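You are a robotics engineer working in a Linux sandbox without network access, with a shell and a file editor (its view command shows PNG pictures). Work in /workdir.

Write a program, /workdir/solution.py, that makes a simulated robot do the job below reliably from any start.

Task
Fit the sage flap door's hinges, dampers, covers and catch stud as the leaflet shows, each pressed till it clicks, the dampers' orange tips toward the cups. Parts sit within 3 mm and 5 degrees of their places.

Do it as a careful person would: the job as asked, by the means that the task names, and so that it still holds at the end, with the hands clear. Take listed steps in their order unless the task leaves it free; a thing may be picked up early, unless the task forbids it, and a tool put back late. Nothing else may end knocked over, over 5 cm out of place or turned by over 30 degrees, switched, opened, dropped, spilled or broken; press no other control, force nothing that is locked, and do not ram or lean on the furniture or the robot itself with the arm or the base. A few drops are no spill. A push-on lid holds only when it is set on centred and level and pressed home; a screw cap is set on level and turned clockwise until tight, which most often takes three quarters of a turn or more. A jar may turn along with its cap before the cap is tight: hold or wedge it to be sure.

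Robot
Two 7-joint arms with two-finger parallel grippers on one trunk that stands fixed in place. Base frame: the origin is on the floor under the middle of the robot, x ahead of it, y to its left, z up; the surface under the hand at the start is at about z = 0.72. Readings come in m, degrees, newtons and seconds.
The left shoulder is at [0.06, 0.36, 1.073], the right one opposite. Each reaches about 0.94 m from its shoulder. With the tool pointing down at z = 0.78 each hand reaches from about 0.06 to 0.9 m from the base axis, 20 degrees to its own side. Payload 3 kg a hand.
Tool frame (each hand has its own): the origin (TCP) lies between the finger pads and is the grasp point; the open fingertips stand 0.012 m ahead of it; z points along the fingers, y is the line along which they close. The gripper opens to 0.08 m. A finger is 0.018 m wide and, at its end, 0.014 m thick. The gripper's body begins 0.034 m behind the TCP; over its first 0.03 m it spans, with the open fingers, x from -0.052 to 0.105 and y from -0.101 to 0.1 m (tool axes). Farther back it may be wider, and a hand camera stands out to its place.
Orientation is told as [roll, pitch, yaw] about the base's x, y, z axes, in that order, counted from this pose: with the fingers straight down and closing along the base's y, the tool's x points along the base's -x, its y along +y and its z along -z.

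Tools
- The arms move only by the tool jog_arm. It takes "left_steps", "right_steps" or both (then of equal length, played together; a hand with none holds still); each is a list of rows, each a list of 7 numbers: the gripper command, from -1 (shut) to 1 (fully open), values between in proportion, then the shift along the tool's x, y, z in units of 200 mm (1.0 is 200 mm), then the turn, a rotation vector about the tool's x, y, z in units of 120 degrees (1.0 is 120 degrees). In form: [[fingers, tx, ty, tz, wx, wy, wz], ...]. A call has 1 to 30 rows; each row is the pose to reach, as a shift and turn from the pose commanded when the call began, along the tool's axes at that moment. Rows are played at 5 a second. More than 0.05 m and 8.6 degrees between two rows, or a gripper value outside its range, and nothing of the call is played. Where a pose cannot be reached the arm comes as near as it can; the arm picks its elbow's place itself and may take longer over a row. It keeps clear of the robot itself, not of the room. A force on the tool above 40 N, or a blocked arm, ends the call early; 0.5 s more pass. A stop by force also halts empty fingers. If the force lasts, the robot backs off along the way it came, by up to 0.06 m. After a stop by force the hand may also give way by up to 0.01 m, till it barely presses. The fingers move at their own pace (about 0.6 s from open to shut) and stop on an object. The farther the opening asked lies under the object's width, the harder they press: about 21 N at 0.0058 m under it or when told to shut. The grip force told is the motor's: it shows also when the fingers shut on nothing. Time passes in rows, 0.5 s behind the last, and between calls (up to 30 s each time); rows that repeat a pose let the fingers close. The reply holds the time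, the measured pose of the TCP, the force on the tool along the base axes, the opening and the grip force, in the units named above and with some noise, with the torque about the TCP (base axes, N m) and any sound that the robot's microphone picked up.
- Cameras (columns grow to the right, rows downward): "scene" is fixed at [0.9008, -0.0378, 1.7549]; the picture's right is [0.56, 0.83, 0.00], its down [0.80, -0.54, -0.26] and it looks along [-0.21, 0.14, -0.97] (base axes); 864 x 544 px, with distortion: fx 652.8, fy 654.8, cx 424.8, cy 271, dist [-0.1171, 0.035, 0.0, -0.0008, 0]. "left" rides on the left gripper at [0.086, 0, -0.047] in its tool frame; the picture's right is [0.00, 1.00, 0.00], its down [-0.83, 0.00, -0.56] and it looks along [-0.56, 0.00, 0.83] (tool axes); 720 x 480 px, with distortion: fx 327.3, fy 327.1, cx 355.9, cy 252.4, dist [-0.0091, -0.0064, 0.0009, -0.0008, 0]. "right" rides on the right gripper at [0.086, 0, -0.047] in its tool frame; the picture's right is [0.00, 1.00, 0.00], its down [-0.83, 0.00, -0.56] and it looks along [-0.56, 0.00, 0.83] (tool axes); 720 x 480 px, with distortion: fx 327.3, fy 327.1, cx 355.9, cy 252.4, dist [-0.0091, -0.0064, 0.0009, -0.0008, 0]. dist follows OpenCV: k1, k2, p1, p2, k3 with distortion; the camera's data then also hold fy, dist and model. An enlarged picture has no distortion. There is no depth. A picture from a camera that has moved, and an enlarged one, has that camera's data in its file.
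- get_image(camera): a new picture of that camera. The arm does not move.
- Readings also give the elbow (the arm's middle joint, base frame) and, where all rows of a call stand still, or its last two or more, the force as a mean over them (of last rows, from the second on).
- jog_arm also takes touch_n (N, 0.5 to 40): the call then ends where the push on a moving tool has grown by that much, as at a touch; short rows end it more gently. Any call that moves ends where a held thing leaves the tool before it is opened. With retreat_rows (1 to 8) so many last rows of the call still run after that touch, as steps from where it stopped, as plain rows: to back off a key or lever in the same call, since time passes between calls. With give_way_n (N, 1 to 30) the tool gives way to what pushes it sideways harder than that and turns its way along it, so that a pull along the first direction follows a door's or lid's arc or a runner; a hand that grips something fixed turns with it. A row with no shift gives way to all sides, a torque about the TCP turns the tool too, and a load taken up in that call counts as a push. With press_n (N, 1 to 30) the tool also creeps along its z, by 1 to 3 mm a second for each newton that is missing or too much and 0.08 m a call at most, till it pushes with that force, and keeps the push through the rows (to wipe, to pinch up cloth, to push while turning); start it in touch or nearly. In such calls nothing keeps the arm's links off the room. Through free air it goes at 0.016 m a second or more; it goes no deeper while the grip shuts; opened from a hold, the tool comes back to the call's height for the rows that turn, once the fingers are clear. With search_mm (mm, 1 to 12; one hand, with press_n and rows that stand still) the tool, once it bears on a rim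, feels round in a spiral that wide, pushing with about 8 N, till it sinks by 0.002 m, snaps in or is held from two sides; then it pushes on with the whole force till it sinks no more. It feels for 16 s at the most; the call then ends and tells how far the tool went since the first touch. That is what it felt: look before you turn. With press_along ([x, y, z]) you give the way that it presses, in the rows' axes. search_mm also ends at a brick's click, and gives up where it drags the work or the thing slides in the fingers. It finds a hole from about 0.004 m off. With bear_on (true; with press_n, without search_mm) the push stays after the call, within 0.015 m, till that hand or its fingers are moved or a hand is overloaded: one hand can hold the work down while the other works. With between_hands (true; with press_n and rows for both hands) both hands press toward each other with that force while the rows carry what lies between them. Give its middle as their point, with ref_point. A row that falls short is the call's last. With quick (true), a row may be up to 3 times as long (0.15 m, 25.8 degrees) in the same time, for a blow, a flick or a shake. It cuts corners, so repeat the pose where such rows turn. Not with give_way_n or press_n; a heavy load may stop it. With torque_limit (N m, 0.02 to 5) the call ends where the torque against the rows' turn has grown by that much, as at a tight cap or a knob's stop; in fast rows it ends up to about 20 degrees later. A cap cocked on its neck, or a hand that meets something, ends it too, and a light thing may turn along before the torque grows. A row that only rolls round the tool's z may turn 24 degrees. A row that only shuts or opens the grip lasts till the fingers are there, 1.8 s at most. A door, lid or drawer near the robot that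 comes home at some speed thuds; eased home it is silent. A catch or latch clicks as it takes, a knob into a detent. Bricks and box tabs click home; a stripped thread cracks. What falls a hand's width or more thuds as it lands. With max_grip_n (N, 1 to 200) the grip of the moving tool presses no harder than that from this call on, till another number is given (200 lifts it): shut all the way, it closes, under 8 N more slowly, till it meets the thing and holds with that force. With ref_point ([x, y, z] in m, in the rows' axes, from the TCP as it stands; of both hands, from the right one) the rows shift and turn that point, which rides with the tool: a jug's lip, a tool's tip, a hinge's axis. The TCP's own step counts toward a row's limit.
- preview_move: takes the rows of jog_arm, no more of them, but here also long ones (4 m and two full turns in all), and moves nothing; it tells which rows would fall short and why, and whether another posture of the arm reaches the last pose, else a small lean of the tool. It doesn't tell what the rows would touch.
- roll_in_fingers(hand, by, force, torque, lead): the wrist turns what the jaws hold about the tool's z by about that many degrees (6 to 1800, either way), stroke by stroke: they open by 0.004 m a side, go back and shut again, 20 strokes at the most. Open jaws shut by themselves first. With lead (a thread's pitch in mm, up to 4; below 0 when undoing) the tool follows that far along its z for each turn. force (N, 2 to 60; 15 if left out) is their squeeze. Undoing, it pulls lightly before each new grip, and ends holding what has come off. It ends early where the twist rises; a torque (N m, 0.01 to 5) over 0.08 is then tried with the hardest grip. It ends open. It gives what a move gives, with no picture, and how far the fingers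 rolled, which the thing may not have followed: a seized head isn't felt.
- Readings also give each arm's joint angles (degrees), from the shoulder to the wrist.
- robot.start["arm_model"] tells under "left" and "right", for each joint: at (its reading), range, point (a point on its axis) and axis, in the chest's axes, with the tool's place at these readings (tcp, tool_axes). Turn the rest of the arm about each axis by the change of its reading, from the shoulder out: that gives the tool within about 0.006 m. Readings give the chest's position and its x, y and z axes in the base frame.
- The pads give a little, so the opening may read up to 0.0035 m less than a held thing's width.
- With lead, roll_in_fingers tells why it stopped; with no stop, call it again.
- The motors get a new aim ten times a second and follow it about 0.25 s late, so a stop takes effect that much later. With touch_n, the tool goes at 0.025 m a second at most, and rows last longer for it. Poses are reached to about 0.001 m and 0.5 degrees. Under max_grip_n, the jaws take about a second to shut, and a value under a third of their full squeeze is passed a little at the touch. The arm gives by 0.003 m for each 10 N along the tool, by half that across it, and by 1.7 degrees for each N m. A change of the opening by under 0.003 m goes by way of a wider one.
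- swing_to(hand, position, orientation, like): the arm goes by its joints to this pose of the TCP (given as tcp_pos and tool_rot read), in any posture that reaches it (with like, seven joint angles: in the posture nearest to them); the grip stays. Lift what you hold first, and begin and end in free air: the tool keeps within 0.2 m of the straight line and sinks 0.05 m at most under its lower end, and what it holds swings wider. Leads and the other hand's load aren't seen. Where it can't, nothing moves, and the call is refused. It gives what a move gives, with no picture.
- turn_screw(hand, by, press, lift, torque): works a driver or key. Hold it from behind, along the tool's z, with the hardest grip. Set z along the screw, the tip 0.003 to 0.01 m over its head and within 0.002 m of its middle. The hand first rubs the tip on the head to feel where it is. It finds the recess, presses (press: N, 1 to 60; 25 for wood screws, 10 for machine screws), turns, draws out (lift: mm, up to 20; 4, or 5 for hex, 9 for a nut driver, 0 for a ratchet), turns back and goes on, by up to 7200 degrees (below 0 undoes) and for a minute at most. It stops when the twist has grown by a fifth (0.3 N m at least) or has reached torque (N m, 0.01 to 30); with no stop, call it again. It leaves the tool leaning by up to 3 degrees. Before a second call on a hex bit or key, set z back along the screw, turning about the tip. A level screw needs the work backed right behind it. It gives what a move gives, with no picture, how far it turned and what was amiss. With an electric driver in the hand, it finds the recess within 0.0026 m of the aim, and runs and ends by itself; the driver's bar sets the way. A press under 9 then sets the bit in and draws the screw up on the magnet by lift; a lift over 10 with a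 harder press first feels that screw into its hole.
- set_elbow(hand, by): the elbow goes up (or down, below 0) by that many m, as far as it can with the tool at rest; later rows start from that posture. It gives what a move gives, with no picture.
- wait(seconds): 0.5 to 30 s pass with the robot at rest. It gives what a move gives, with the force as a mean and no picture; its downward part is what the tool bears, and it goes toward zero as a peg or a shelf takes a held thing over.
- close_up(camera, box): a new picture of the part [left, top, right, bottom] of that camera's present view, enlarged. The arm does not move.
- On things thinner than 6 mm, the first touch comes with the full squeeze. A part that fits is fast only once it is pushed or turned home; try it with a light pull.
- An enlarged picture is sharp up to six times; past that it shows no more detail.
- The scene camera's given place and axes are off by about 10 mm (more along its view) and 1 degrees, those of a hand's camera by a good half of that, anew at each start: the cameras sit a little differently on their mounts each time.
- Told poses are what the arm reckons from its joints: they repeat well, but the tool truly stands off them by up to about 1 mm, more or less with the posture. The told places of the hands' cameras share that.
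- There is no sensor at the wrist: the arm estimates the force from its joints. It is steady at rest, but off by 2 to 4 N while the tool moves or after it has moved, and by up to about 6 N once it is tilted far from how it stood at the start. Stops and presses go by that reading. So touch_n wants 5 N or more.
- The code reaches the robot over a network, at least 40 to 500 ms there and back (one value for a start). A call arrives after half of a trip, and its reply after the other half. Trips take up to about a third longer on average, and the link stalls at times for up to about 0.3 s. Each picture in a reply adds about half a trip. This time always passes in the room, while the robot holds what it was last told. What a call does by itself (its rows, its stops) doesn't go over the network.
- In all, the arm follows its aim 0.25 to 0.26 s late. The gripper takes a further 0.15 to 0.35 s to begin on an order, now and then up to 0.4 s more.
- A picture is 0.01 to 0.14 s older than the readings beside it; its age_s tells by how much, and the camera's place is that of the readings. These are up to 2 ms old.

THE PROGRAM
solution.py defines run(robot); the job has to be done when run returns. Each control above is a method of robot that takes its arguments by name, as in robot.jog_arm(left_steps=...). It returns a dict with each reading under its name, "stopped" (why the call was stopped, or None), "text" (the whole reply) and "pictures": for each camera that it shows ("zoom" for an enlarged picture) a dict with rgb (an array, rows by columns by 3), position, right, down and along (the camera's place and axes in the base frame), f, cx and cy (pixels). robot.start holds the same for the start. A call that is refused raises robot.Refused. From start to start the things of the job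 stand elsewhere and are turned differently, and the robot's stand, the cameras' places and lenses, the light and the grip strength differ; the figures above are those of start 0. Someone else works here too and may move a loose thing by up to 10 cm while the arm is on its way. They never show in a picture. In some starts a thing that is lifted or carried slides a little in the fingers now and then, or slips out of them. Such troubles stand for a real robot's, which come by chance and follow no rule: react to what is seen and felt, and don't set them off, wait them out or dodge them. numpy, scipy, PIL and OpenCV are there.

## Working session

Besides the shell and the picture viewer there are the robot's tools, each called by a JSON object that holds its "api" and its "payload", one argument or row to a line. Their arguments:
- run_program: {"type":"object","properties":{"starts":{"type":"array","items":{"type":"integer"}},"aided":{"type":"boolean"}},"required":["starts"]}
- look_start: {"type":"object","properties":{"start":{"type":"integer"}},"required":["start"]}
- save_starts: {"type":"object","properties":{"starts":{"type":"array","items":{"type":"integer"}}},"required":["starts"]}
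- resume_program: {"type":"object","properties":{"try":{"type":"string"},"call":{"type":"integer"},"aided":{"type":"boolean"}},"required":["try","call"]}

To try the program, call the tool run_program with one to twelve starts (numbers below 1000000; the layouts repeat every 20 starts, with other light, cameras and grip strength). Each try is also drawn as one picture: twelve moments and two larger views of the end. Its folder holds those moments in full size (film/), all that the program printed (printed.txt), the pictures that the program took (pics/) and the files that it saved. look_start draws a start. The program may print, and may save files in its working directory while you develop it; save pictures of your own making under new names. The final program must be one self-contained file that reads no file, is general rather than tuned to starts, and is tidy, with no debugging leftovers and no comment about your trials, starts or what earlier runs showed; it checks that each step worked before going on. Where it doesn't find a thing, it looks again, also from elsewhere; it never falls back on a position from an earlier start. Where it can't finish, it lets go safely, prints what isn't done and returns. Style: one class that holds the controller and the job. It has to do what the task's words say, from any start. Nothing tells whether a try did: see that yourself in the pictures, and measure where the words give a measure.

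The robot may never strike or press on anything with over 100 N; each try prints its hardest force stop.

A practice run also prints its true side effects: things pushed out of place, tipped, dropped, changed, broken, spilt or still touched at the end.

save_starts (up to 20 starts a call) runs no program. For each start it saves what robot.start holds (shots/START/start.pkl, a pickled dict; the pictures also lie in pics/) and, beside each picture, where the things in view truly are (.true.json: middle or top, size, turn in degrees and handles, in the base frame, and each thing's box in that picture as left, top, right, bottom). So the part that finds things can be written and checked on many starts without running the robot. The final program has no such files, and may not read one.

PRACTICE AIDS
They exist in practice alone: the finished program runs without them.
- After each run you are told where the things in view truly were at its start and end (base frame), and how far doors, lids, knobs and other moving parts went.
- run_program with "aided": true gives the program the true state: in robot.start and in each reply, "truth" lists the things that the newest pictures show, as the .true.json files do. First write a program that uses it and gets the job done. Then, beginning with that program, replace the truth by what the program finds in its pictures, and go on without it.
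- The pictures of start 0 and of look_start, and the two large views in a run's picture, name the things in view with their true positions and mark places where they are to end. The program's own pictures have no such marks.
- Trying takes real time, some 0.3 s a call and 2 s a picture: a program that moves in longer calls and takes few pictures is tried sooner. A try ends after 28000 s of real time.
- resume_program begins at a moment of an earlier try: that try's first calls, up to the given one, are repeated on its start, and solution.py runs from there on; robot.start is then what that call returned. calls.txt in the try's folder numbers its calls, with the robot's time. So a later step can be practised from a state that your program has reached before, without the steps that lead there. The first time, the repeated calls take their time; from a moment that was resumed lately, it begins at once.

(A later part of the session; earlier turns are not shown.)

```bash
cd /workdir; cat src/e_plan.py
```

```text
# ---------------------------------------------------------------- planning
# A world holds the poses of door, rack and leaflet, the rims of the bench and of the clutter on
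# it, the loose parts, the sites that are done, the door's planned slide, the sightings that a close
# look refuted and the tool poses at which something failed.

CELL, MAP_CORNER, MAP_SIZE = 1.5 * MM, np.array([0.0, -0.9]), (900, 1200)


def fixtures(world):
    return [(shape, at) for shape, at in ((RACK, world.rack), (LEAFLET, world.leaflet))
            if at is not None]


def door_with(door, sites):
    return [(DOOR, door)] + [(SHAPES[site.kind], door @ site.seat) for site in sites]


def loose_things(parts, *but):
    return [(SHAPES[part.kind], part.at) for part in parts if id(part) not in map(id, but)]


def open_sites(world, kind=None):
    return [site for site in SITES if kind in (None, site.kind)
            and not any(site is done for done in world.done)]


def on_door(world, part):
    x, y, z = apply(inverse(world.door), corners(SHAPES[part.kind], part.at).mean(0))
    return abs(x) < 0.18 and abs(y) < 0.09 and z > 0


def relief_of(world, things):
    """Maps of the height of the fixtures and these things, with wide and narrow margins."""
    heights = np.full(MAP_SIZE, BENCH_Z, np.float32)
    for rim in world.clutter:
        cv2.fillConvexPoly(heights, np.int32((rim - MAP_CORNER) / CELL)[:, ::-1].copy(),
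                           BENCH_Z + min(0.09, 2.5 * rectangle(rim)[2]))
    for shape, at in fixtures(world) + things:
        for piece, (normals, offsets) in zip(shape.corners, shape.solids):
            points, normals = apply(at, piece), normals @ at[:3, :3].T
            cells = np.clip(np.int32(np.rint((points[:, :2] - MAP_CORNER) / CELL)), 0,
                            np.subtract(MAP_SIZE, 1))
            low, high = cells.min(0), cells.max(0) + 1
            mask = cv2.fillConvexPoly(np.zeros(high - low, np.uint8),
                                      cv2.convexHull((cells - low)[:, ::-1].copy()), 1)
            rows, columns = np.nonzero(mask) + low[:, None]
            places = np.c_[rows, columns] * CELL + MAP_CORNER
            top = np.full(len(places), points[:, 2].max())
            for normal, offset in zip(normals, offsets + normals @ at[:3, 3]):
                if normal[2] > 0.5:
                    top = np.minimum(top, (offset - places @ normal[:2]) / normal[2])
            heights[rows, columns] = np.maximum(heights[rows, columns], top)
    wide, narrow = (cv2.dilate(heights, cv2.getStructuringElement(cv2.MORPH_ELLIPSE, (size, size)))
                    for size in (9, 3))
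    return SimpleNamespace(wide=wide, narrow=narrow, failures=world.failures)


def present_relief(world, *but):
    return relief_of(world, door_with(world.door, world.done) + loose_things(world.loose, *but))


def headroom(heights, points):
    """How far each set of points could sink before one of them touches."""
    cells = np.int32((points[..., :2] - MAP_CORNER) / CELL + 0.5)
    under = heights.take(cells[..., 0] * MAP_SIZE[1] + cells[..., 1], mode="clip")
    return (points[..., 2] - under).min(-1)


def hold_costs(relief, holds, at):
    """For each hand and each hold on a thing at that pose, the cost of coming down to it:
    infinite where it is out of reach or something is hit."""
    tools = at @ np.array([hold.tool for hold in holds])
    lean = np.degrees(np.arccos(np.clip(-tools[:, 2, 2], -1, 1)))
    costs = np.array([strain(hand, tools) for hand in HANDS]) + np.maximum(lean - 20, 0) / 10
    costs[:, lean > 43] = np.inf
    viable = np.flatnonzero(costs.min(0) < np.inf)
    if len(viable):
        points = apply(at, np.array([holds[index].points for index in viable]))
        wide, narrow = (headroom(heights, points) > MM for heights in (relief.wide, relief.narrow))
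        costs[:, viable] += np.where(narrow, 1.2 * ~wide, np.inf)
    for hand, tool in relief.failures:
        close = norm(tools[:, :2, 3] - tool[:2, 3], axis=1) < 0.02
        alike = (tools[:, :3, :3] * tool[:3, :3]).sum((1, 2))
        costs[HANDS.index(hand)] += close * ((alike > 2.5) + 2 * (alike > 2.985))
    return costs


def taking_costs(relief, kind, at):
    """For each hand and each grasp, the cost of taking a part; it is high under an overhang."""
    roofed = headroom(relief.wide, rim_points(corners(SHAPES[kind], at), DOOR_Z + 0.015)) < 0
    return hold_costs(relief, GRASPS[kind], at) + 5 * roofed + [g.cost for g in GRASPS[kind]]


def taking_now(world, part, *but):
    return taking_costs(present_relief(world, part, *but), part.kind, part.at)


def only(costs, kind, test):
    """The costs of those grasps alone that pass the test."""
    return np.where([test(grasp) for grasp in GRASPS[kind]], costs, np.inf)


def viewing_move(world, part):
    """The hand and its two poses, about a quarter turn apart, that show a part best."""
    points = corners(SHAPES[part.kind], part.at)
    place = pose([*middle_of(part.kind, part.at)[:2], BENCH_Z + 0.017])
    tools = place @ np.array([hold.tool for hold in VIEWPOINTS])
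    costs = hold_costs(present_relief(world), VIEWPOINTS, place) + [h.cost for h in VIEWPOINTS]
    for shape, at in boards_of(world):
        costs += [4 * hides(shape, apply(inverse(at), points), apply(tool, HAND_EYE)).mean()
                  for tool in inverse(at) @ tools]
    tools, costs = tools.reshape(24, 9, 4, 4), costs.reshape(2, 24, 9)
    pairs = [SimpleNamespace(cost=own[k].min() + own[k - steps].min() + abs(steps - 6) / 3,
                             hand=hand, tools=[tools[i, own[i].argmin()] for i in (k, k - steps)])
             for hand, own in zip(HANDS, costs) for k in range(24) for steps in range(3, 9)]
    return min(pairs, key=lambda move: move.cost)


def best_move(relief, kind, taking, at, targets):
    """The cheapest way to bring a part to one of the targets, given the costs of taking it."""
    usable = np.flatnonzero(taking.min(0) < np.inf)
    if not len(usable):
        return SimpleNamespace(cost=np.inf)
    grasps = [GRASPS[kind][index] for index in usable]
    costs = np.array([taking[:, usable] + hold_costs(relief, grasps, target)
                      + gap(at, target)[1] / 500 for target in targets])
    target, hand, grasp = np.unravel_index(costs.argmin(), costs.shape)
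    return SimpleNamespace(cost=costs.min(), hand=HANDS[hand], grasp=grasps[grasp],
                           target=targets[target], index=(hand, usable[grasp]))


def fitting_move(relief, kind, taking, at, seat):
    return best_move(relief, kind, only(taking, kind, lambda grasp: grasp.fits), at,
                     [seat @ pose(yaw=turn) for turn in SAME[kind]])


def from_below(grasp):
    return grasp.tool[2, 2] > 0.99


def lifting_move(world, part, taking):
    """The cheapest way to take a part that lies on its back."""
    return best_move(present_relief(world, part), part.kind, only(taking, part.kind, from_below),
                     part.at, [part.at])


def taking_over(kind, giver, held):
    """The costs of taking a part from above, crosswise to the fingers of the hand that holds it
    and so that this hand's camera will be toward the trunk."""
    costs = np.array([[np.inf if hand == giver else grasp.cost for grasp in GRASPS[kind]]
                      for hand in HANDS])
    return only(costs, kind, lambda grasp: grasp.tool[2, 2] < -0.99
                and SIDE[giver] * grasp.tool[:3, 1] @ held.tool[:3, 0] < -0.99)


def dragging_move(world, part):
    """The cheapest way to drag a part by its top to where it can be taken."""
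    relief, boards = present_relief(world, part), boards_of(world)
    points, place = corners(SHAPES[part.kind], part.at), part.at[:3, 3]
    crest = points[points[:, 2] > points[:, 2].max() - 0.003]
    top = np.r_[crest.mean(0)[:2], crest[:, 2].max() + 0.012]
    back, depth = inverse(part.at), min(0.035, depth_in(world.bench, place))
    holds = [new_hold(back @ tool_pose(top + aside + abs(lean) / 9 * MM * UP, yaw, lean), 0.004,
                      150 * norm(aside) + abs(lean) / 15)
             for aside in disc(0.012, 0.006) for yaw in range(0, 360, 30) for lean in (0, 25, -25)]
    rim = rim_points(points, points[:, 2].min() + 0.005)
    best, first = SimpleNamespace(cost=np.inf), hold_costs(relief, holds, part.at)
    for shift in np.vstack([disc(0.032, 0.008), disc(0.09, 0.03)]):
        way = [shifted(part.at, share * shift) for share in (0.7, 1)]
        if (headroom(relief.narrow, np.linspace(rim, rim + shift, 5)[1:]).min() > 0
                and (board_under(boards, points + shift) == board_under(boards, place[None])).all()
                and depth_in(world.bench, place + shift) > depth):
            costs = (np.maximum(first, hold_costs(relief, holds, way[-1]))
                     + [hold.cost for hold in holds] + 30 * norm(shift)
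                     + sum(taking_costs(relief, part.kind, at).min() for at in way))
            hand, hold = np.unravel_index(costs.argmin(), costs.shape)
            if costs.min() < best.cost:
                best = SimpleNamespace(cost=costs.min(), hand=HANDS[hand], hold=holds[hold],
                                       shift=shift)
    return best


def upright(kind):
    return resting(SHAPES[kind], *RESTS[kind][0], 0)


def next_rests(part):
    """The ways to set a part down next, the better first: upright where the wrist can turn it that
    far, else tipped so that it falls upright or onto its back, from which the other hand can take
    it over; failing that, as it is."""
    shape, tilt = SHAPES[part.kind], tilt_of(part.at)

    def tipped(degrees):
        axis = unit(np.cross(UP, part.at[:3, 2]))
        at = twist(np.r_[0, 0, 0, axis * np.radians(degrees)]) @ part.at
        return resting(shape, *angles_of(at)[:2], MM)

    if tilt < 25:
        return [upright(part.kind)]
    if tilt < (35 if part.kind == "stud" else 60):
        return [upright(part.kind), tipped(0)]
    return [tipped(min(55, 180 - tilt) if part.kind == "stud" or tilt > 110 else -55), tipped(0)]


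def spare_spots(world, part, lying, keep_clear):
    """Costs and poses, in the door's frame, of the free spots on the door, the cheapest first."""
    shape, back = SHAPES[part.kind], inverse(world.door)
    things = ([(other, back @ at) for other, at in loose_things(world.loose, part)]
              + door_with(np.eye(4), SITES)[1:])
    taken = KDTree(np.vstack([rim_points(corners(*thing)) for thing in things]))
    top = corners(shape, lying)[:, 2].max() + 4 * MM
    hands = KDTree([point[:2] for point in keep_clear if point[2] < top] + [(1, 1)])
    steady = tilt_of(lying) < 25
    limits = np.array([0.172, 0.082]) - (0 if steady else 0.015)
    spots = []
    for yaw in range(0, 1 if part.kind == "stud" and steady else 360, 45):
        rim = rim_points(corners(shape, turned(lying, yaw)))
        for shift in itertools.product(np.linspace(-0.15, 0.15, 21), np.linspace(-0.06, 0.06, 9)):
            points = rim + shift
            if (np.abs(points) < limits).all() and hands.query(points)[0].min() > 0.015:
                spot, room = shifted(turned(lying, yaw), [*shift, 0]), taken.query(points)[0].min()
                if room > 0.022:
                    spots.append((4 * gap(world.door @ spot, part.at)[0] + 40 * max(0, 0.04 - room)
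                                  + steady * min(yaw, 360 - yaw) / 400, spot))
    return sorted(spots, key=lambda entry: entry[0])


def spare_move(world, part, taking, rests):
    """The cheapest move of a part to a free spot on the door, from which it can be fitted later."""
    slide, kind = world.slide, part.kind
    door = slide.goal if slide else world.door
    keep_clear = np.vstack([hold.points for hold in slide.holds.values()]) if slide else ()
    relief, later = present_relief(world, part), relief_of(world, door_with(door, world.done))
    best, tried = SimpleNamespace(cost=np.inf), 0
    for lying in rests:
        for cost, spot in spare_spots(world, part, lying, keep_clear):
            move = best_move(relief, kind, taking, part.at, [world.door @ spot])
            move.cost += cost + 10 * near(world.door @ spot, part.at, 0.03, 20)
            if move.cost < best.cost and tilt_of(lying) < 25:
                again = taking_costs(later, kind, door @ spot)
                then = [fitting_move(later, kind, again, door @ spot, door @ site.seat).cost
                        for site in open_sites(world, kind)]
                move.cost += min(then) / 2 + np.minimum(then, 10).mean() / 2
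            best = min(best, move, key=lambda entry: entry.cost)
            tried += best.cost < np.inf
            if tried > 150:
                break
        if tried:
            break
    return best


def site_reach(doors, site):
    """The tool's poses for fitting a site and each hand's costs for them, for poses of the door."""
    grasps = [grasp for grasp in GRASPS[site.kind] if grasp.fits and grasp.cost <= 0.5]
    tools = [doors @ (site.seat @ grasp.tool) for grasp in grasps]
    return tools, np.array([[grasp.cost + strain(hand, tool) for grasp, tool in zip(grasps, tools)]
                            for hand in HANDS])


def site_strain(doors, sites):
    """The cost of reaching the hardest of the sites, for each pose of the door."""
    return np.max([site_reach(doors, site)[1].min((0, 1)) for site in sites], axis=0)


def door_room(doors, points):
    """How far the nearest of the points lies outside the door's rim, for each pose of the door."""
    room = np.inf
    for some in np.array_split(points, len(points) // 20 + 1):
        local = (some - doors[..., None, :2, 3]) @ doors[..., :2, :2]
        room = np.minimum(room, (np.abs(local) - (0.18, 0.09)).max(-1).min(-1))
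    return room


def rim_points(points, *height):
    """Points along the rim of these as seen from above; in space if a height is given."""
    rim = [np.r_[corner, height] for corner in cv2.convexHull(np.float32(points[:, :2]))[:, 0]]
    return np.vstack([np.linspace(a, b, int(norm(b - a) / 0.01) + 2)
                      for a, b in zip(rim, np.roll(rim, -1, 0))])


def door_way(start, goal):
    farthest = norm(corners(DOOR, goal) - corners(DOOR, start), axis=1).max()
    shares = np.linspace(0, 1, int(farthest / 0.012) + 3)
    return np.array([between(start, goal, share) for share in shares])


def door_holds(relief, way):
    """The cheapest pair of holds, one for each hand, that can slide the door along the way."""
    holds, doors = PINCHES + FORKS, way[[0, len(way) // 2, -1]]
    costs = np.max([hold_costs(relief, holds, door) for door in doors], axis=0)
    pairs = []
    for (i, left), (k, right) in itertools.product(enumerate(holds), repeat=2):
        cost = costs[0, i] + costs[1, k] + left.cost + right.cost
        span = way[0, :3, :3] @ (left.tool - right.tool)[:3, 3]
        if cost < np.inf and left.closed != right.closed and span[1] > 0 and norm(span) > 0.28:
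            pairs.append((cost, dict(left=left, right=right)))
    return min(pairs, key=lambda pair: pair[0])[1] if pairs else None


def door_move(world):
    """The cheapest slide of the door that brings all open sites within reach, or None."""
    turns = [turned(world.door, turn) for turn in range(-28, 29, 4)]
    shifts = list(itertools.product(np.arange(-0.16, 0.161, 0.008), repeat=2))
    doors = np.repeat(turns, len(shifts), axis=0)
    doors[:, :2, 3] += np.tile(shifts, (len(turns), 1))
    fixed = np.vstack([rim_points(rim) for rim in
                       [corners(*thing) for thing in fixtures(world)] + world.clutter])
    margin = min(0.008, door_room(world.door, fixed) - MM)
    doors = doors[door_room(doors, fixed) > 0.008]
    costs = site_strain(pose((0.006, 0, 0)) @ doors, open_sites(world))
    doors, costs = doors[costs < 1.7], costs[costs < 1.7]
    rim = corners(DOOR, np.eye(4))[4:8]
    costs += 10 * norm((doors - world.door) @ np.c_[rim, [1] * 4].T, axis=1).mean(1)
    for part in world.loose:
        if not on_door(world, part):
            close = door_room(doors, corners(SHAPES[part.kind], part.at)[:, :2]) < 0.025
            costs += close * (0.4 if part.kind in ("damper", "cover") else 0.8)
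    relief = relief_of(world, door_with(world.door, world.done)[1:])
    for index in np.argsort(costs)[:600]:
        goal = doors[index]
        borne = [depth_in(world.bench, point)
                 for point in apply(goal, [(0, 0, 0), STUD_HOLE * MM, *np.multiply(CUPS, MM)])]
        way = door_way(world.door, goal)
        if borne[0] > 0.07 and min(borne) > 0.025 and door_room(way, fixed).min() > margin:
            holds = door_holds(relief, way)
            if holds:
                return SimpleNamespace(goal=goal, way=way, holds=holds)
    return None


def in_the_way(world, part):
    """Whether a loose part hinders the door's slide or another part, or would be hard to take
    when its turn comes."""
    slide, at = world.slide, part.at
    door = slide.goal if slide else world.door
    if slide:
        alone = relief_of(world, loose_things([part])).wide
        alone[alone == relief_of(world, []).wide] = 0
        riding = on_door(world, part)
        if any(headroom(alone, apply(stage, hold.points)) < MM
               for hold in slide.holds.values() for stage in slide.way[:1 if riding else None]):
            return True
        if riding:
            at = door @ inverse(world.door) @ at
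        else:
            room = door_room(slide.way, rim_points(corners(SHAPES[part.kind], at)))
            if room.min() < min(0.008, room[0] - MM):
                return True
    last = max(index for index, site in enumerate(SITES) if site.kind == part.kind)
    bare, later = (taking_costs(relief_of(world, door_with(door, sites)), part.kind, at).min()
                   for sites in (world.done, SITES[:last + 1]))
    seats = KDTree(np.vstack([rim_points(corners(*thing))
                              for thing in door_with(door, open_sites(world))[1:]]))
    room = seats.query(rim_points(corners(SHAPES[part.kind], at)))[0].min()
    return (on_door(world, part) and room < 0.012) or later == np.inf or later > bare + 2.5
```

```bash
cd /workdir; cat src/f_job.py
```

```text
# ---------------------------------------------------------------- the controller and the job

CAMERAS = ("scene", *HANDS)
BACK = pose(-0.06 * UP)


def require(condition, trouble):
    if not condition:
        raise RuntimeError(trouble)


class DoorFitter:
    """Drives the robot through the job. A step that goes wrong raises RuntimeError; the work then
    goes on from a new survey of the bench."""

    def __init__(self, robot):
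        self.robot, self.readings = robot, robot.start
        self.troubles = (RuntimeError, ValueError, IndexError, cv2.error, robot.Refused)
        self.lenses, self.arms = robot.start["pictures"], robot.start["arm_model"]
        self.mounts = {name: inverse(self.carrier(name)) @ camera_of(self.lenses[name])
                       for name in CAMERAS}
        self.corrections = {name: np.eye(4) for name in CAMERAS}
        self.openings = {hand: 0.08 for hand in HANDS}
        self.clicks = 0  # the parts heard to snap in, less those heard to pop out
        self.load, self.aim = None, ("left", self.tool("left"))
        self.world = SimpleNamespace(door=None, rack=None, leaflet=None, bench=None, clutter=[],
                                     loose=[], earlier=[], done=[], slide=None, refuted=[],
                                     failures=[])

    # ------------------------------------------------------------ moving

    def tool(self, hand):
        return pose(self.readings[f"{hand}_tcp_pos"], *self.readings[f"{hand}_tool_rot"]) @ DOWN

    def width(self, hand):
        return self.readings[f"{hand}_width"]

    def push(self, hand):
        """The upward force on a hand."""
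        return self.readings.get(f"{hand}_mean force", self.readings[f"{hand}_contact_force"])[2]

    def heed(self, reply):
        """Counts the clicks that a reply tells of, and hands it on."""
        for line in reply["text"].splitlines():
            if line.startswith("heard"):
                self.clicks += line.count("snap") - line.count("pop")
        return reply

    def play(self, ways, **options):
        """One call that leads the hands through their poses; tells whether it ran to its end."""
        steps = {}
        for hand, way in ways.items():
            changes = [untwist(inverse(self.tool(hand)) @ tool) for tool in way]
            steps[f"{hand}_steps"] = [[float(value) for value in (
                self.openings[hand] / 0.04 - 1, *change[:3] / 0.2, *np.degrees(change[3:]) / 120)]
                for change in changes]
        self.readings = self.heed(self.robot.jog_arm(**steps, **options))
        if self.load and self.width(self.load.hand) < self.load.grasp.width - 0.005:
            kind, self.load = self.load.part.kind, None
            raise RuntimeError(f"the {kind} slipped out of the fingers")
        return not self.readings["stopped"]

    def follow(self, hand, way):
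        """Leads a hand along a way through free air; tells whether the arm could keep to it."""
        for leg in np.array_split(way + way[-1:], len(way) // 16 + 1):
            require(self.play({hand: leg}), f"a move was stopped: {self.readings['stopped']}")
            if not near(self.tool(hand), leg[-1], 0.008, 1.5):
                self.play({hand: straight(self.tool(hand), leg[-1], 0.02)[:16]})
            if not near(self.tool(hand), leg[-1], 0.008, 1.5):
                return False
        return True

    def move(self, hand, goal, step=0.02):
        require(self.follow(hand, straight(self.tool(hand), goal, step)), "a move fell short")

    def unwind(self, hand, joints):
        """Leads an arm by its joints, high in the air, into a posture, clear of its limits."""
        start, chest = self.readings[f"{hand}_joint angles"], pose(self.readings["chest position"])
        count = int(np.abs(np.subtract(joints, start)).max() / 30) + 2
        level = max(0.95, self.tool(hand)[2, 3])
        for angles in np.linspace(start, joints, count)[1:]:
            goal = raised(chest @ tool_at(self.arms[hand], angles), level)
            self.readings = self.heed(self.robot.swing_to(
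                hand=hand, position=goal[:3, 3].tolist(),
                orientation=angles_of(goal @ DOWN).tolist(), like=angles.tolist()))

    def rise(self, hand, by):
        self.move(hand, shifted(self.tool(hand), by * UP), 0.012)

    def feel_down(self, hand, goal, force):
        """Comes down till it touches; gives the height that is left."""
        self.play({hand: straight(self.tool(hand), goal, 0.004)[:30]}, touch_n=force)
        return self.tool(hand)[2, 3] - goal[2, 3]

    def set_fingers(self, hand, opening):
        self.openings[hand] = opening
        self.play({hand: [self.tool(hand)] * 3})

    def route(self, hand, goal):
        """The ways up, across and down that lead to the goal over all that is known."""
        start, points = self.tool(hand), hand_points(self.width(hand))
        level = min(0.95, max(start[2, 3], goal[2, 3]))
        if self.world.bench is not None:
            if self.load and self.load.hand == hand:
                points = np.vstack([points, corners(self.load.shape, self.load.held)])
            heights = present_relief(self.world).wide
            level = max([level] + [tool[2, 3] + 0.012 - headroom(heights, apply(tool, points))
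                                   for tool in swing(hand, start, goal, 0.008)])
        ends = [raised(start, level), raised(goal, level)]
        up = [straight(start, ends[0], 0.02)] if level > start[2, 3] + 0.003 else []
        down = [straight(ends[1], goal, 0.02)] if level > goal[2, 3] + MM else []
        return up + [swing(hand, *ends, 0.04)] + down

    def travel(self, hand, goal):
        """Goes to the goal; an arm that meets a limit sets out anew from an easy posture."""
        def arrives():
            return all(self.follow(hand, way) for way in self.route(hand, goal))

        self.aim = hand, goal
        if not arrives():
            self.follow(hand, straight(self.tool(hand), raised(self.tool(hand), 0.95), 0.02))
            self.unwind(hand, READY_JOINTS)
            require(arrives(), f"the {hand} arm can't get there")

    def park(self, *hands):
        """Takes hands aside, out of each other's way and out of the scene camera's view."""
        for hand in hands:
            aside = tool_pose((0.25, 0.72 * SIDE[hand], 1.05), 45 * SIDE[hand])
            if not near(self.tool(hand), aside, 0.03, 5):
                self.travel(hand, aside)
                with contextlib.suppress(self.robot.Refused):
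                    self.unwind(hand, PARKED_JOINTS)

    def hover(self, hand, tool, height):
        """Brings one empty hand over a tool pose, with its fingers out of its camera's way."""
        self.park(OTHER[hand])
        self.openings[hand] = 0.06
        with contextlib.suppress(self.robot.Refused):
            self.readings = self.heed(self.robot.set_elbow(hand=hand, by=0.2))
        self.travel(hand, shifted(tool, height * UP))

    def stand_back(self, camera):
        """Gives a camera a free view of the bench from high above."""
        if camera in HANDS:
            self.hover(camera, tool_pose((0.5, 0.15 * SIDE[camera], 1.2), 180, 25), 0)
        else:
            self.park(*HANDS)

    # ------------------------------------------------------------ looking

    def carrier(self, camera):
        return self.tool(camera) if camera in HANDS else np.eye(4)

    def view_of(self, camera, picture):
        cover = [(finger_shape(self.width(camera)), self.tool(camera))] if camera in HANDS else []
        at = self.carrier(camera) @ self.mounts[camera] @ self.corrections[camera]
        return new_view(picture["rgb"], picture["f"], (picture["cx"], picture["cy"]), at, cover)

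    def zoom(self, camera, box):
        reply = self.heed(self.robot.close_up(camera=camera, box=[int(value) for value in box]))
        return self.view_of(camera, reply["pictures"]["zoom"])

    def look(self, camera, points=None, margin=0.0):
        """An enlarged view of these points and a margin (m) round them, else the whole view."""
        whole = self.view_of(camera, self.lenses[camera])
        part = whole if points is None else crop(whole, points, margin)
        corner = np.rint(whole.centre - part.centre)
        return self.zoom(camera, [*corner, *(corner + part.size)])

    def plans(self, camera):
        """A coarse and a fine plan view of the bench round the door, joined from enlarged views."""
        self.stand_back(camera)
        height, width = self.lenses[camera]["rgb"].shape[:2]
        tile = [width / 3, (0.72 if camera in HANDS else 1) * height / 3]
        views = [self.zoom(camera, np.multiply([i, k, i + 1, k + 1], tile * 2))
                 for i in range(3) for k in range(3)]
        middle = np.r_[self.world.door[:2, 3], BENCH_Z]
        return [plan_view(views, middle, 0.56, grain) for grain in (1.4 * MM, 0.7 * MM)]

    def calibrate_hand(self, hand, door):
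        """Finds how a hand's camera sits, from views of the door; gives the door's pose."""
        out = (door[:3, 3] - SHOULDERS[hand])[:2]
        spot = [*(SHOULDERS[hand][:2] + unit(out) * min(norm(out), 0.68)), DOOR_Z]
        bearing, views, seen = np.degrees(np.arctan2(out[1], out[0])), [], []
        for turn, lean in ((85, 0), (0, -12), (-90, 10), (-175, 12)):
            self.hover(hand, tool_pose(spot, bearing + SIDE[hand] * turn, lean), 0.15)
            view = self.look(hand)
            mark, at = find_door_near(view, door)
            if mark > 0.5:
                views.append(view)
                seen.append(at)
        require(len(views) >= 3, f"the {hand} hand's camera doesn't find the door")
        self.corrections[hand], door = calibrated(views, seen, door, DOOR)
        require(sum(agreement(view, DOOR, door, MM) > 0.35 for view in views) >= 3,
                f"the {hand} hand's views of the door don't agree")
        return door

    def calibrate(self):
        """Finds the door and, with its help, how each camera sits."""
        self.corrections = {name: np.eye(4) for name in CAMERAS}
        for camera in CAMERAS:
            self.stand_back(camera)
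            view = self.look(camera)
            door = find_door(view, [])
            if door is not None:
                break
        require(door is not None, "the door isn't found")
        door = laid_flat(view, door)
        left = self.calibrate_hand("left", door)
        self.stand_back("scene")
        view = self.look("scene", corners(DOOR, left), 0.07)
        seen = find_door(view, [])
        right = self.calibrate_hand("right", door)
        require(near(left, right, 0.008, 2), "the door has moved")
        self.world.door = between(left, right, 0.5)
        if seen is not None:
            self.corrections["scene"] = (inverse(view.pose) @ self.world.door @ inverse(seen)
                                         @ view.pose)

    def survey(self):
        """Finds the door and all that lies round it. What one look doesn't show is sought more
        thoroughly, and then with the other cameras."""
        world, door = self.world, None
        world.earlier, world.loose, world.clutter, world.slide = world.loose, [], [], None
        for number, camera in enumerate(("scene", *CAMERAS)):
            coarse, fine = self.plans(camera)
            if door is None:
                door = find_door(fine, world.done)
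                if door is None:
                    continue
                world.door = laid_flat(fine, door)
            tint = door_tint(fine, world.door)
            find_fixtures(coarse, colours(coarse, tint), world)
            for part in sightings(fine, colours(fine, tint), world, thorough=number > 0):
                unmoved = [other for other in world.earlier
                           if not other.approached and apart(part, other) < 0.005]
                if unmoved:
                    world.loose += unmoved[:1]
                else:
                    self.study(part)
            if len(world.loose) == len(open_sites(world)):
                break
        require(door is not None, "the door isn't found")

    def study(self, part):
        """Looks from two sides at what seems to be a part, and adds it to the world if it is."""
        world, views = self.world, []
        move = viewing_move(world, part)
        if move.cost < np.inf:
            for tool in move.tools:
                self.hover(move.hand, tool, 0)
                views.append(self.look(move.hand, corners(SHAPES[part.kind], part.at), 0.035))
            mark, at = find_closely(views, world, part)
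            found = SimpleNamespace(kind=part.kind, at=at, approached=False, set_aside=False)
            if mark > 0.5 and all(apart(found, other) > 0.01 for other in world.loose):
                world.loose.append(found)
                world.clutter = [rim for rim in world.clutter
                                 if depth_in(rim, middle_of(part.kind, at)) < -0.01]
                return True
        world.refuted.append(part)
        return False

    def find_again(self, part):
        """Finds a part that has just been tipped or pushed."""
        self.world.loose = [other for other in self.world.loose if other is not part]
        if not self.study(part):
            self.survey()

    def sight_door(self, view, spot):
        """Measures the door round a spot, given in its frame, in a close view."""
        mark, at = locate(view, merged(door_with(inverse(spot), self.world.done)),
                          [self.world.door @ spot], disc(0.009, 1.5 * MM),
                          firmness((3, 3, 0.7), (0.4, 0.4, 0.7)))
        require(mark > 0.35, "the door isn't where it was")
        self.world.door = at @ inverse(spot)

    def sight_part(self, hand, part):
        """Measures a loose part under a hand."""
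        world, shape = self.world, SHAPES[part.kind]
        view = self.look(hand, corners(shape, part.at), 0.02)
        view.cover += fixtures(world) + door_with(world.door, world.done)
        mark, at = locate(view, shape, [turned(part.at, turn) for turn in (0, -6, 6)],
                          disc(0.012, 1.5 * MM), firmness((3, 3, 1.5), (2, 2, 4)))
        require(mark > 0.42, f"the {part.kind} isn't where it was seen")
        part.at = unspun(part.kind, at)

    def sight_load(self, more=np.zeros((0, 3))):
        """Measures how the held part sits in the fingers, in a view that shows more points too."""
        load, tool = self.load, self.tool(self.load.hand)
        view = self.look(load.hand, np.vstack([corners(load.shape, tool @ load.held), more]), 0.012)
        guesses = [tool @ pose(pitch=slip) @ load.held for slip in (0, -6, 6, -12, 12, -18, 18)]
        mark, at = locate(view, load.shape, guesses, disc(0.009, 1.5 * MM, *tool[:3, [0, 2]].T),
                          firmness((3, 1.2, 3), (1.5, 5, 1.5), tool))
        require(mark > 0.35, f"the {load.part.kind} isn't seen in the fingers")
        load.held = inverse(tool) @ at
        view.cover.append((load.shape, at))
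< truncated lines 299-308 >
...oor @ site.seat, disc(0.05, 0.01))
                with contextlib.suppress(RuntimeError):
                    self.sight_door(self.look(hand, around), site.seat)
            seat = world.door @ site.seat
            view = self.look(hand, corners(shape, seat), 0.015)
            view.cover += door_with(world.door, others)
            mark, at = best_fit([view], shape, [seat, shifted(seat, 4 * MM * UP)],
                                firmness((2, 2, 2), (2, 2, 2)))
            if mark > 0.3 and near(seat, at, 0.003, 5):
                return True
        world.done = others
        return False

    # ------------------------------------------------------------ handling parts

    def approach(self, part, plan):
        """Brings a hand over a part and measures it. Gives the move that plan makes of the costs
        of taking it, or None if the closer look rules that out."""
        move, part.approached = plan(taking_now(self.world, part)), True
        require(move.cost < np.inf, f"there is no way to move the {part.kind}")
        for _ in range(4):
            hand = move.hand
            self.hover(hand, part.at @ move.grasp.tool, 0.05)
            self.sight_part(hand, part)
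            taking = taking_now(self.world, part)
            taking[move.index] -= 0.6
            move = plan(taking)
            if move.cost == np.inf:
                return None
            over = shifted(part.at @ move.grasp.tool, 0.05 * UP)
            if move.hand == hand and near(self.tool(hand), over, 0.025, 25):
                return move
        raise RuntimeError(f"no grasp of the {part.kind} holds up")

    def grip(self, part, move, at):
        """Shuts the fingers on a part that is at that pose."""
        self.set_fingers(move.hand, 0)
        require(-0.0035 < self.width(move.hand) - move.grasp.width < 0.002,
                f"the {part.kind} isn't gripped")
        self.load = SimpleNamespace(hand=move.hand, part=part, shape=SHAPES[part.kind],
                                    grasp=move.grasp, held=inverse(self.tool(move.hand)) @ at)

    def take(self, part, move):
        """Comes down round a part, grips it and lifts it."""
        hand, tool = move.hand, part.at @ move.grasp.tool
        self.openings[hand] = move.grasp.opening
        self.move(hand, shifted(tool, 0.035 * UP))
        require(self.feel_down(hand, tool, 8) < 0.003,
                f"the fingers met something at the {part.kind}")
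        self.grip(part, move, part.at)
        self.world.loose = [other for other in self.world.loose if other is not part]
        self.rise(hand, 0.025)

    def let_go(self):
        load, self.load = self.load, None
        self.set_fingers(load.hand, load.grasp.opening)
        self.rise(load.hand, 0.04)

    def hand_room(self, tool):
        """How far the loaded hand could sink from that pose before it touches anything."""
        return headroom(present_relief(self.world).narrow,
                        apply(tool, hand_points(self.load.grasp.width + 0.006)))

    def put_down(self, at):
        """Sets the held part down at that pose."""
        load = self.load
        self.travel(load.hand, shifted(at @ load.grasp.tool, 0.03 * UP))
        with contextlib.suppress(RuntimeError):
            self.sight_load()
        tool = at @ inverse(load.held)
        tool = shifted(tool, max(0, -self.hand_room(tool)) * UP)
        self.move(load.hand, shifted(tool, 0.015 * UP))
        self.feel_down(load.hand, shifted(tool, -0.002 * UP), 6)
        load.part.at, load.part.set_aside = at, True
        self.world.loose.append(load.part)
        self.let_go()

    def hand_over(self):
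        """Passes a part that is held from below to the other hand, which takes it from above.
        Gives that hand's move to a free spot."""
        load = self.load
        move = spare_move(self.world, load.part, taking_over(load.part.kind, load.hand, load.grasp),
                          [upright(load.part.kind)])
        require(move.cost < np.inf, f"there is no free spot for the {load.part.kind}")
        at = meeting_pose(move.hand, self.world.bench) @ inverse(move.grasp.tool)
        self.travel(load.hand, at @ inverse(load.held))
        with contextlib.suppress(RuntimeError):
            self.sight_load()
        at = self.tool(load.hand) @ load.held
        self.openings[move.hand] = move.grasp.opening
        self.travel(move.hand, at @ move.grasp.tool @ BACK)
        self.move(move.hand, at @ move.grasp.tool, 0.008)
        self.grip(load.part, move, at)
        load.part.at = move.target
        self.back_off(load.hand)
        self.park(load.hand)
        return move

    def back_off(self, hand):
        """Opens a hand a little and draws it back along its fingers."""
        self.set_fingers(hand, min(0.08, self.width(hand) + 0.01))
        self.move(hand, self.tool(hand) @ BACK, 0.012)

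    def set_aside(self, part):
        """Moves a part to a free spot on the door, and rights it as far as one move can."""
        def plan(taking):
            lift = lifting_move(self.world, part, taking)
            if lift.cost < np.inf:
                return lift
            return spare_move(self.world, part, taking, next_rests(part))

        move = self.approach(part, plan)
        if move:
            self.take(part, move)
            if from_below(move.grasp):
                move = self.hand_over()
            self.put_down(move.target)
            if tilt_of(move.target) > 25:
                self.find_again(part)

    def drag(self, part):
        """Drags a part that the fingers can't get round to where there is room for them."""
        move, part.approached = dragging_move(self.world, part), True
        require(move.cost < np.inf, f"the {part.kind} can't be taken")
        self.hover(move.hand, part.at @ move.hold.tool, 0.05)
        self.sight_part(move.hand, part)
        self.openings[move.hand] = move.hold.opening
        for height in (0.015, 0.003):
            self.move(move.hand, shifted(part.at @ move.hold.tool, height * UP), 0.006)
        tool, step = self.tool(move.hand), max(0.002, norm(move.shift) / 24)
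        way = [tool] * 5 + straight(tool, shifted(tool, move.shift), step)
        self.play({move.hand: way}, press_n=4, press_along=(-tool[2, :3]).tolist())
        self.rise(move.hand, 0.03)
        part.at = shifted(part.at, move.shift / 2)
        self.find_again(part)

    def line_up(self, seat):
        """Brings the held part right over its seat (door's frame); gives the tool's pose for when
        it is home."""
        world, load = self.world, self.load
        home = world.door @ seat @ inverse(load.held)
        for height in (0.035, 0.022, 0.022, 0.022):
            self.travel(load.hand, shifted(home, height * UP))
            self.sight_door(self.sight_load(apply(world.door @ seat, disc(0.032, 0.008))), seat)
            expected, home = home, world.door @ seat @ inverse(load.held)
            require(self.hand_room(home) > -1.5 * MM,
                    f"the {load.part.kind} has shifted too far in the fingers")
            if height < 0.03 and near(expected, home, 2 * MM, 4):
                break
        self.move(load.hand, shifted(home, 0.016 * UP))
        return home

    def press_home(self, hand, home):
        """Presses down till it clicks; tells whether it did, or at least got down to that pose.
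        A held part that is caught on a rim feels round for its way in."""
        clicks, rest = self.clicks, self.push(hand)
        self.feel_down(hand, shifted(home, -0.002 * UP), 7)
        for force in (10, 15):
            if self.clicks <= clicks:
                tool = self.tool(hand)
                caught = self.load and force > 10 and tool[2, 3] > home[2, 3] + 0.005
                self.play({hand: [tool] * 6}, press_n=force, press_along=(-tool[2, :3]).tolist(),
                          **(dict(search_mm=3) if caught else {}))
        ease = np.clip((self.push(hand) - rest - 2) * 0.5 * MM, 0, 0.012)
        self.play({hand: [shifted(self.tool(hand), ease * UP)]})
        return self.clicks > clicks or self.tool(hand)[2, 3] < home[2, 3] + 0.002

    def press_on(self, hand, site):
        """Presses with the shut fingers on the part that sits at a site right under them."""
        world, tool = self.world, self.tool(hand)
        heights = relief_of(world, door_with(world.door, world.done + [site])).narrow
        self.set_fingers(hand, 0.002)
        self.press_home(hand, shifted(tool, -headroom(heights, apply(tool, hand_points(0))) * UP))
        self.openings[hand] = 0.03
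        self.move(hand, tool, 0.008)

    def fit_part(self, part, site):
        """Takes a part and presses it into its site."""
        world = self.world
        move = self.approach(part, lambda taking: fitting_move(
            present_relief(world, part), part.kind, taking, part.at, world.door @ site.seat))
        if not move:
            return
        self.take(part, move)
        seat, clicks = inverse(world.door) @ move.target, self.clicks
        for _ in range(3):
            if self.press_home(move.hand, self.line_up(seat)):
                break
            self.rise(move.hand, 0.025)
        else:
            raise RuntimeError(f"{site.name} doesn't go in")
        self.let_go()
        if self.clicks <= clicks:
            self.press_on(move.hand, site)
        require(self.clicks > clicks, f"{site.name} doesn't click")
        world.done.append(site)
        require(self.confirm(move.hand, site), f"{site.name} isn't in its place")

    def slide_door(self):
        """Slides the door with both hands, as planned."""
        world, slide = self.world, self.world.slide
        self.park(*HANDS)
        for hand, hold in slide.holds.items():
            self.openings[hand] = 0.06
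            self.travel(hand, shifted(world.door @ hold.tool, 0.06 * UP))
            spot = pose([*hold.tool[:2, 3], 0])
            self.sight_door(self.look(hand, apply(world.door @ spot, disc(0.06, 0.02))), spot)
            tool = world.door @ hold.tool
            self.openings[hand] = hold.opening
            self.move(hand, shifted(tool, 0.025 * UP))
            require(self.feel_down(hand, tool, 8) < 0.003, "the fingers met something at the door")
            self.set_fingers(hand, hold.closed)
        way = door_way(world.door, slide.goal)[1:31] @ inverse(world.door)
        self.play({hand: way @ self.tool(hand) for hand in HANDS})
        for hand, hold in slide.holds.items():
            self.set_fingers(hand, hold.opening)
        for hand in HANDS:
            self.rise(hand, 0.05)
        world.door = slide.goal
        self.survey()

    def inspect(self):
        """Seeks what was heard to come loose: presses the fitted parts again, the latest first,
        and opens the sites of those that are out of place."""
        world = self.world
        for site in world.done[::-1]:
            if self.clicks < len(world.done):
                tools, costs = site_reach(world.door, site)
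                hand, grasp = np.unravel_index(costs.argmin(), costs.shape)
                self.hover(HANDS[hand], tools[grasp], 0.045)
                if self.confirm(HANDS[hand], site):
                    self.press_on(HANDS[hand], site)
        self.clicks = len(world.done)
        self.survey()

    # ------------------------------------------------------------ the job

    def advance(self):
        """Does the next thing that the job needs."""
        world = self.world
        if not world.slide and site_strain(world.door, open_sites(world)) == np.inf:
            world.slide = door_move(world)
            require(world.slide, "the door can't be brought within reach")
        movable = [part for part in world.loose if taking_now(world, part).min() < np.inf]
        for part in movable:
            if not part.set_aside and in_the_way(world, part):
                return self.set_aside(part)
        if world.slide:
            return self.slide_door()
        kind = open_sites(world)[0].kind
        options = [(fitting_move(present_relief(world, part), kind, taking_now(world, part),
                                 part.at, world.door @ site.seat).cost, part, site)
                   for part in world.loose if part.kind == kind for site in open_sites(world, kind)]
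        require(options, f"no {kind} is found")
        cost, part, site = min(options, key=lambda option: option[0])
        if cost < np.inf:
            return self.fit_part(part, site)
        for other in sorted(movable, key=lambda other: other is not part):
            if taking_now(world, part, other).min() < np.inf:
                require(not other.set_aside, f"the {kind} can't be brought to its place")
                return self.set_aside(other)
        return self.drag(part)

    def recover(self):
        """Gets the empty hands clear and puts back what is held."""
        self.world.failures.append(self.aim)
        for hand in HANDS:
            with contextlib.suppress(*self.troubles):
                if self.tool(hand)[2, 3] < 1.03 and not (self.load and self.load.hand == hand):
                    self.back_off(hand)
        for attempt in range(3):
            with contextlib.suppress(*self.troubles):
                if self.load:
                    hand, at = self.load.hand, self.load.part.at
                    self.park(*[OTHER[hand], hand][:1 + attempt])
                    self.put_down(at if attempt < 2 else self.near_spot())

    def near_spot(self):
        """A pose for the held part on the door, as near to its arm as there is room."""
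        world, load = self.world, self.load
        lying = resting(load.shape, *angles_of(DOWN @ load.held)[:2], 0)
        spots = [world.door @ spot for _, spot in spare_spots(world, load.part, lying, ())]
        return min(spots, key=lambda spot: strain(load.hand, spot @ inverse(load.held)))

    def work(self):
        """Does the job step by step, and tells at the end what isn't done."""
        surveyed = False
        for _ in range(70):
            try:
                require(not self.load, "the held part isn't put down yet")
                if self.world.door is None:
                    self.calibrate()
                elif not surveyed:
                    self.survey()
                    surveyed = True
                elif self.clicks < len(self.world.done):
                    self.inspect()
                elif open_sites(self.world):
                    self.advance()
                else:
                    break
            except self.troubles as trouble:
                print(f"Setback: {trouble}.")
                self.recover()
                surveyed = False
        with contextlib.suppress(*self.troubles):
            self.park(*HANDS)
        left = ", ".join(site.name for site in open_sites(self.world))
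        print(f"Not done: {left}." if left else "All parts are fitted.")


def run(robot):
    DoorFitter(robot).work()
```

```bash
cd /workdir; sed -n 296,312p src/f_job.py; cat src/b_kit.py; cat w/dev.py; cat w/x8.py
```

```text
        require(mark > 0.35, f"the {load.part.kind} isn't seen in the fingers")
        load.held = inverse(tool) @ at
        view.cover.append((load.shape, at))
        return view

    def confirm(self, hand, site):
        """Tells whether the part at a done site under a hand sits in its place, also on a door
        that has slid a little. If it doesn't, the site is open again."""
        world, shape = self.world, SHAPES[site.kind]
        others = [other for other in world.done if other is not site]
        for slid in (False, True):
            if slid:
                around = apply(world.door @ site.seat, disc(0.05, 0.01))
                with contextlib.suppress(RuntimeError):
                    self.sight_door(self.look(hand, around), site.seat)
            seat = world.door @ site.seat
            view = self.look(hand, corners(shape, seat), 0.015)


# ---------------------------------------------------------------- the kit and the bench
# The door's origin is the middle of its top face, with the cup holes toward +y. A hinge's origin
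# is the middle of its cup, level with the door's face, with its arm along +y. A clip's origin is
# the middle of the face that rests on the hinge's arm; the stud's is the middle under its head.

BENCH_Z, MAT_Z, RACK_Z, DOOR_Z = 0.72, 0.722, 0.738, 0.7408
CUPS = [np.array([side * 115.0, 68.5, 0]) for side in (-1, 1)]
STUD_HOLE = np.array([0, -62.0, 0])
RACK_CUPS = [np.array([0, y, 0.0]) for y in (-75, 55)]
ARM_TOP = 23.3


def add_hinge_holes(shape, cup):
    add_hole(shape, cup, 17.5)
    for side in (-1, 1):
        add_hole(shape, cup + [side * 22.75, -9.5, 0], 4.15, facets=16)


def add_board(shape, width, depth, thickness):
    """A board of which only the top face's rim counts as an edge."""
    rim = np.array([(-1, -1, 0), (1, -1, 0), (1, 1, 0), (-1, 1, 0)]) * [width / 2, depth / 2, 0]
    for k in range(4):
        add_edge(shape, rim[k - 1], rim[k], UP, np.cross(rim[k] - rim[k - 1], UP), crease=False)
    add_prism(shape, rim[:, :2], (-thickness, 0), outlined=False)


def door_shape():
    shape = new_shape(4.0)
    add_box(shape, (-180, 180), (-90, 90), (-18.8, 0))
    shape.spacing = 1.5
    for cup in CUPS:
        add_hinge_holes(shape, cup)
    add_hole(shape, STUD_HOLE, 4.15, facets=16)
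    return shape


def rack_shape():
    """The board that holds the hinges, with a rest for each one's arm."""
    shape = new_shape(4.0)
    add_board(shape, 80, 287, 18)
    for cup in RACK_CUPS:
        add_hinge_holes(shape, cup)
        add_box(shape, (-21, 21), (cup[1] + 65, cup[1] + 75), (0, 10.3), creases=False)
    add_hole(shape, np.array([0, -124.0, 0]), 4.15, facets=16)
    return shape


def leaflet_shape():
    """The slanted stand; its origin is the middle of its low edge, on the bench."""
    shape = new_shape(6.0)
    wedge = [(0, 0), (306, 0), (265, 147), (0, 3)]
    add_prism(shape, wedge, (-210, 210), axis=0, outlined=False)
    sheet = np.array([(-210, 0, 3), (210, 0, 3), (210, 265, 147), (-210, 265, 147)], float)
    for k in range(4):
        add_edge(shape, sheet[k - 1], sheet[k], UP, UP, piece=0)
    return shape


def hinge_shape():
    """The arm with its three ribs, two wings with their dowels, the cup and the knuckle."""
    shape = new_shape()
    add_box(shape, (-8.9, 8.9), (5, 78.2), (10.3, ARM_TOP), fillet=0.8)
    for y in (7.4, 38.3, 75.1):
        rib = [(y - 1.1, ARM_TOP), (y + 1.1, ARM_TOP), (y + 0.45, 26.7), (y - 0.45, 26.7)]
        add_prism(shape, rib, (-9, 9), axis=0, creases=False)
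    for side in (-1, 1):
        add_box(shape, (side * 15, side * 30.8), (-17.4, -1), (0, 1.4), fillet=0.3)
        add_lathe(shape, (side * 22.75, -9.5, 0), [(-10, 2.5), (-8, 3.8), (0, 3.8)], facets=12)
    add_lathe(shape, (0, 0, 0), [(-11.5, 15.8), (-9.5, 17.3), (1.3, 17.3)])
    add_box(shape, (-7, 7), (0, 12), (8, 20.5), outlined=False)
    add_hole(shape, np.array([0, 0, 1.3]), 15.4)
    return shape


def clip_shape(length, height, legs, fillet):
    """A body with two legs that straddle a hinge's arm."""
    shape, ends = new_shape(1.0), (-length / 2, length / 2)
    add_box(shape, (-12.15, 12.15), ends, (0, height), fillet=fillet, creases=False)
    leg = [(9.3, 0), (12.15, 0), (12.15, -legs), (10.8, -legs), (9.3, 2.3 - legs)]
    for side in (-1, 1):
        add_prism(shape, [(side * x, z) for x, z in leg], ends, axis=1, creases=False)
    return shape


def damper_shape():
    shape = clip_shape(27, 14.3, 8.7, 2.1)
    rod, tip = [(-21.5, 2.8), (-13.5, 2.8)], [(-25.6, 3), (-24.6, 4), (-22.5, 4), (-21.5, 3)]
    for profile in (rod, tip):
        add_lathe(shape, (0, 0, 9.2), profile, axis=1, facets=12)
    return shape


def stud_shape():
    shape = new_shape(1.0)
    add_lathe(shape, (0, 0, 0), [(0, 8), (1, 9), (10, 9), (11, 8)])
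    add_lathe(shape, (0, 0, 0), [(-9, 2.2), (-6, 3.8), (0, 3.8)], facets=16)
    return shape


DOOR, RACK, LEAFLET = door_shape(), rack_shape(), leaflet_shape()
SHAPES = {"hinge": hinge_shape(), "damper": damper_shape(),
          "cover": clip_shape(33, 4, 10.85, 1.4), "stud": stud_shape()}

# Roll and pitch of each way in which a part can lie, the right way up first; how many of them are
# usual; the ways in which it may lean on something; and the step in which it is sought.
RESTS = {"hinge": [(-19, 0), (-4, 0), (180, 0), (0, 130), (0, -130), (-38, 0),
                   (-19, 35), (-19, -35)],
         "damper": [(0, 0), (180, 0), (0, 90), (0, -90), (-90, 0), (51, 0)],
         "cover": [(0, 0), (180, 0), (0, 90), (90, 0)],
         "stud": [(0, 0), (180, 0), (90, 0), (57, 0)]}
USUAL = {"hinge": 2, "damper": 1, "cover": 1, "stud": 4}
ALL_ROUND = [(roll, pitch) for pitch in range(-75, 76, 25)
             for roll in np.arange(0, 359, 360 / round(14 * np.cos(np.radians(pitch))))]
LEANS = {"hinge": list(itertools.product(range(-45, 31, 12),
                                         [*range(-45, 46, 15), *range(90, 271, 45)])),
         "damper": ALL_ROUND, "cover": ALL_ROUND, "stud": [(30, 0), (120, 0), (150, 0)]}
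STEPS = {"hinge": 3 * MM, "damper": 2 * MM, "cover": 2 * MM, "stud": 2 * MM}

# The colour of each piece of a part, where it tells anything.
PAINT = {"hinge": ["grey"] + [None] * 9, "damper": ["slate", "slate", "slate", None, "orange"],
         "cover": ["black"] * 3, "stud": ["brass", "pale"]}

# The seats on the door in the leaflet's order, and the turns that leave a part the same.
SITES = [SimpleNamespace(name=f"{kind} {number}", kind=kind, seat=pose((cup + on_hinge) * MM))
         for kind, on_hinge in (("hinge", 0), ("damper", [0, 22.85, ARM_TOP]),
                                ("cover", [0, 56.7, ARM_TOP]))
         for number, cup in enumerate(CUPS, 1)]
SITES.append(SimpleNamespace(name="stud", kind="stud", seat=pose(STUD_HOLE * MM)))
SAME = {"hinge": [0], "damper": [0], "cover": [0, 180], "stud": range(0, 360, 30)}
import sys,pickle,glob,json,time
sys.path.insert(0,'/workdir/w')
import numpy as np,cv2
for _f in sorted(glob.glob('/workdir/src/[a-e]_*.py')): exec(compile(open(_f).read(),_f,'exec'))
from mont import mont
np.set_printoptions(precision=2,suppress=True,linewidth=170)
def V(p,corr=np.eye(4),cover=()): return new_view(p['rgb'],p['f'],(p['cx'],p['cy']),camera_of(p)@corr,cover)
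def draw(v,items,k=1,gamma=0.7):
    im=np.ascontiguousarray(v.rgb[:,:,::-1])
    im=(255*(im/255.)**gamma).astype(np.uint8)
    for sh,T in items:
        _,px,n=edges(v,sh,T)
        for p in px: cv2.circle(im,(int(p[0]*16),int(p[1]*16)),int(16*k),(0,255,0),-1,cv2.LINE_AA,4)
    return im
def fmt(X): return str(np.round(X[:3,3]*1e3,1))+str(np.round(Rotation.from_matrix(X[:3,:3]).as_euler('xyz',degrees=True),1))
def unbare(d):
    v=new_view(cv2.imdecode(d['rgb'],1),d['f'],d['centre'],d['pose'],d['cover']); v.tool=d['tool']; return v
def survey_of(f):
    d,w=pickle.load(open(f,'rb')); w=SimpleNamespace(**w); w.done=[s for s in SITES if s.name in w.done]; w.failures=[]; return unbare(d),w
import warnings; warnings.simplefilter('ignore')
def run(robot):
    t=time.time(); f=DoorFitter(robot); f.troubles=(RuntimeError,robot.Refused); w=f.world
    rng=np.random.default_rng(int(abs(robot.start['left_tcp_pos'][0])*1e4+abs(robot.start['right_tcp_pos'][1])*1e4+robot.start['pictures']['scene']['f']*10))
    left=[3]; travel=f.travel
    def tr(hand,goal):
        if f.load and f.load.hand==hand and left[0] and goal[2,3]<0.88 and gap(f.tool(hand),goal)[0]>0.05 and f.tool(hand)[2,3]<0.88 and rng.random()<0.3:
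            left[0]-=1; way=[T for leg in f.route(hand,goal) for T in leg]; k=rng.integers(1,len(way)); load=f.load
            f.follow(hand,way[:k]); f.load=None; f.openings[hand]=load.grasp.width+0.012; f.play({hand:way[k:k+4]}); f.rise(hand,0.03); f.load=load
            print('%.0f DROP'%f.readings['time_s'],load.part.kind,end=' '); f.set_fingers(hand,0)
        travel(hand,goal)
    f.travel=tr
    try: f.work()
    except Exception: print(traceback.format_exc()[-900:])
    print('clicks',f.clicks,'real %.0fs cpu %.0fs'%(time.time()-t,time.process_time()))
```

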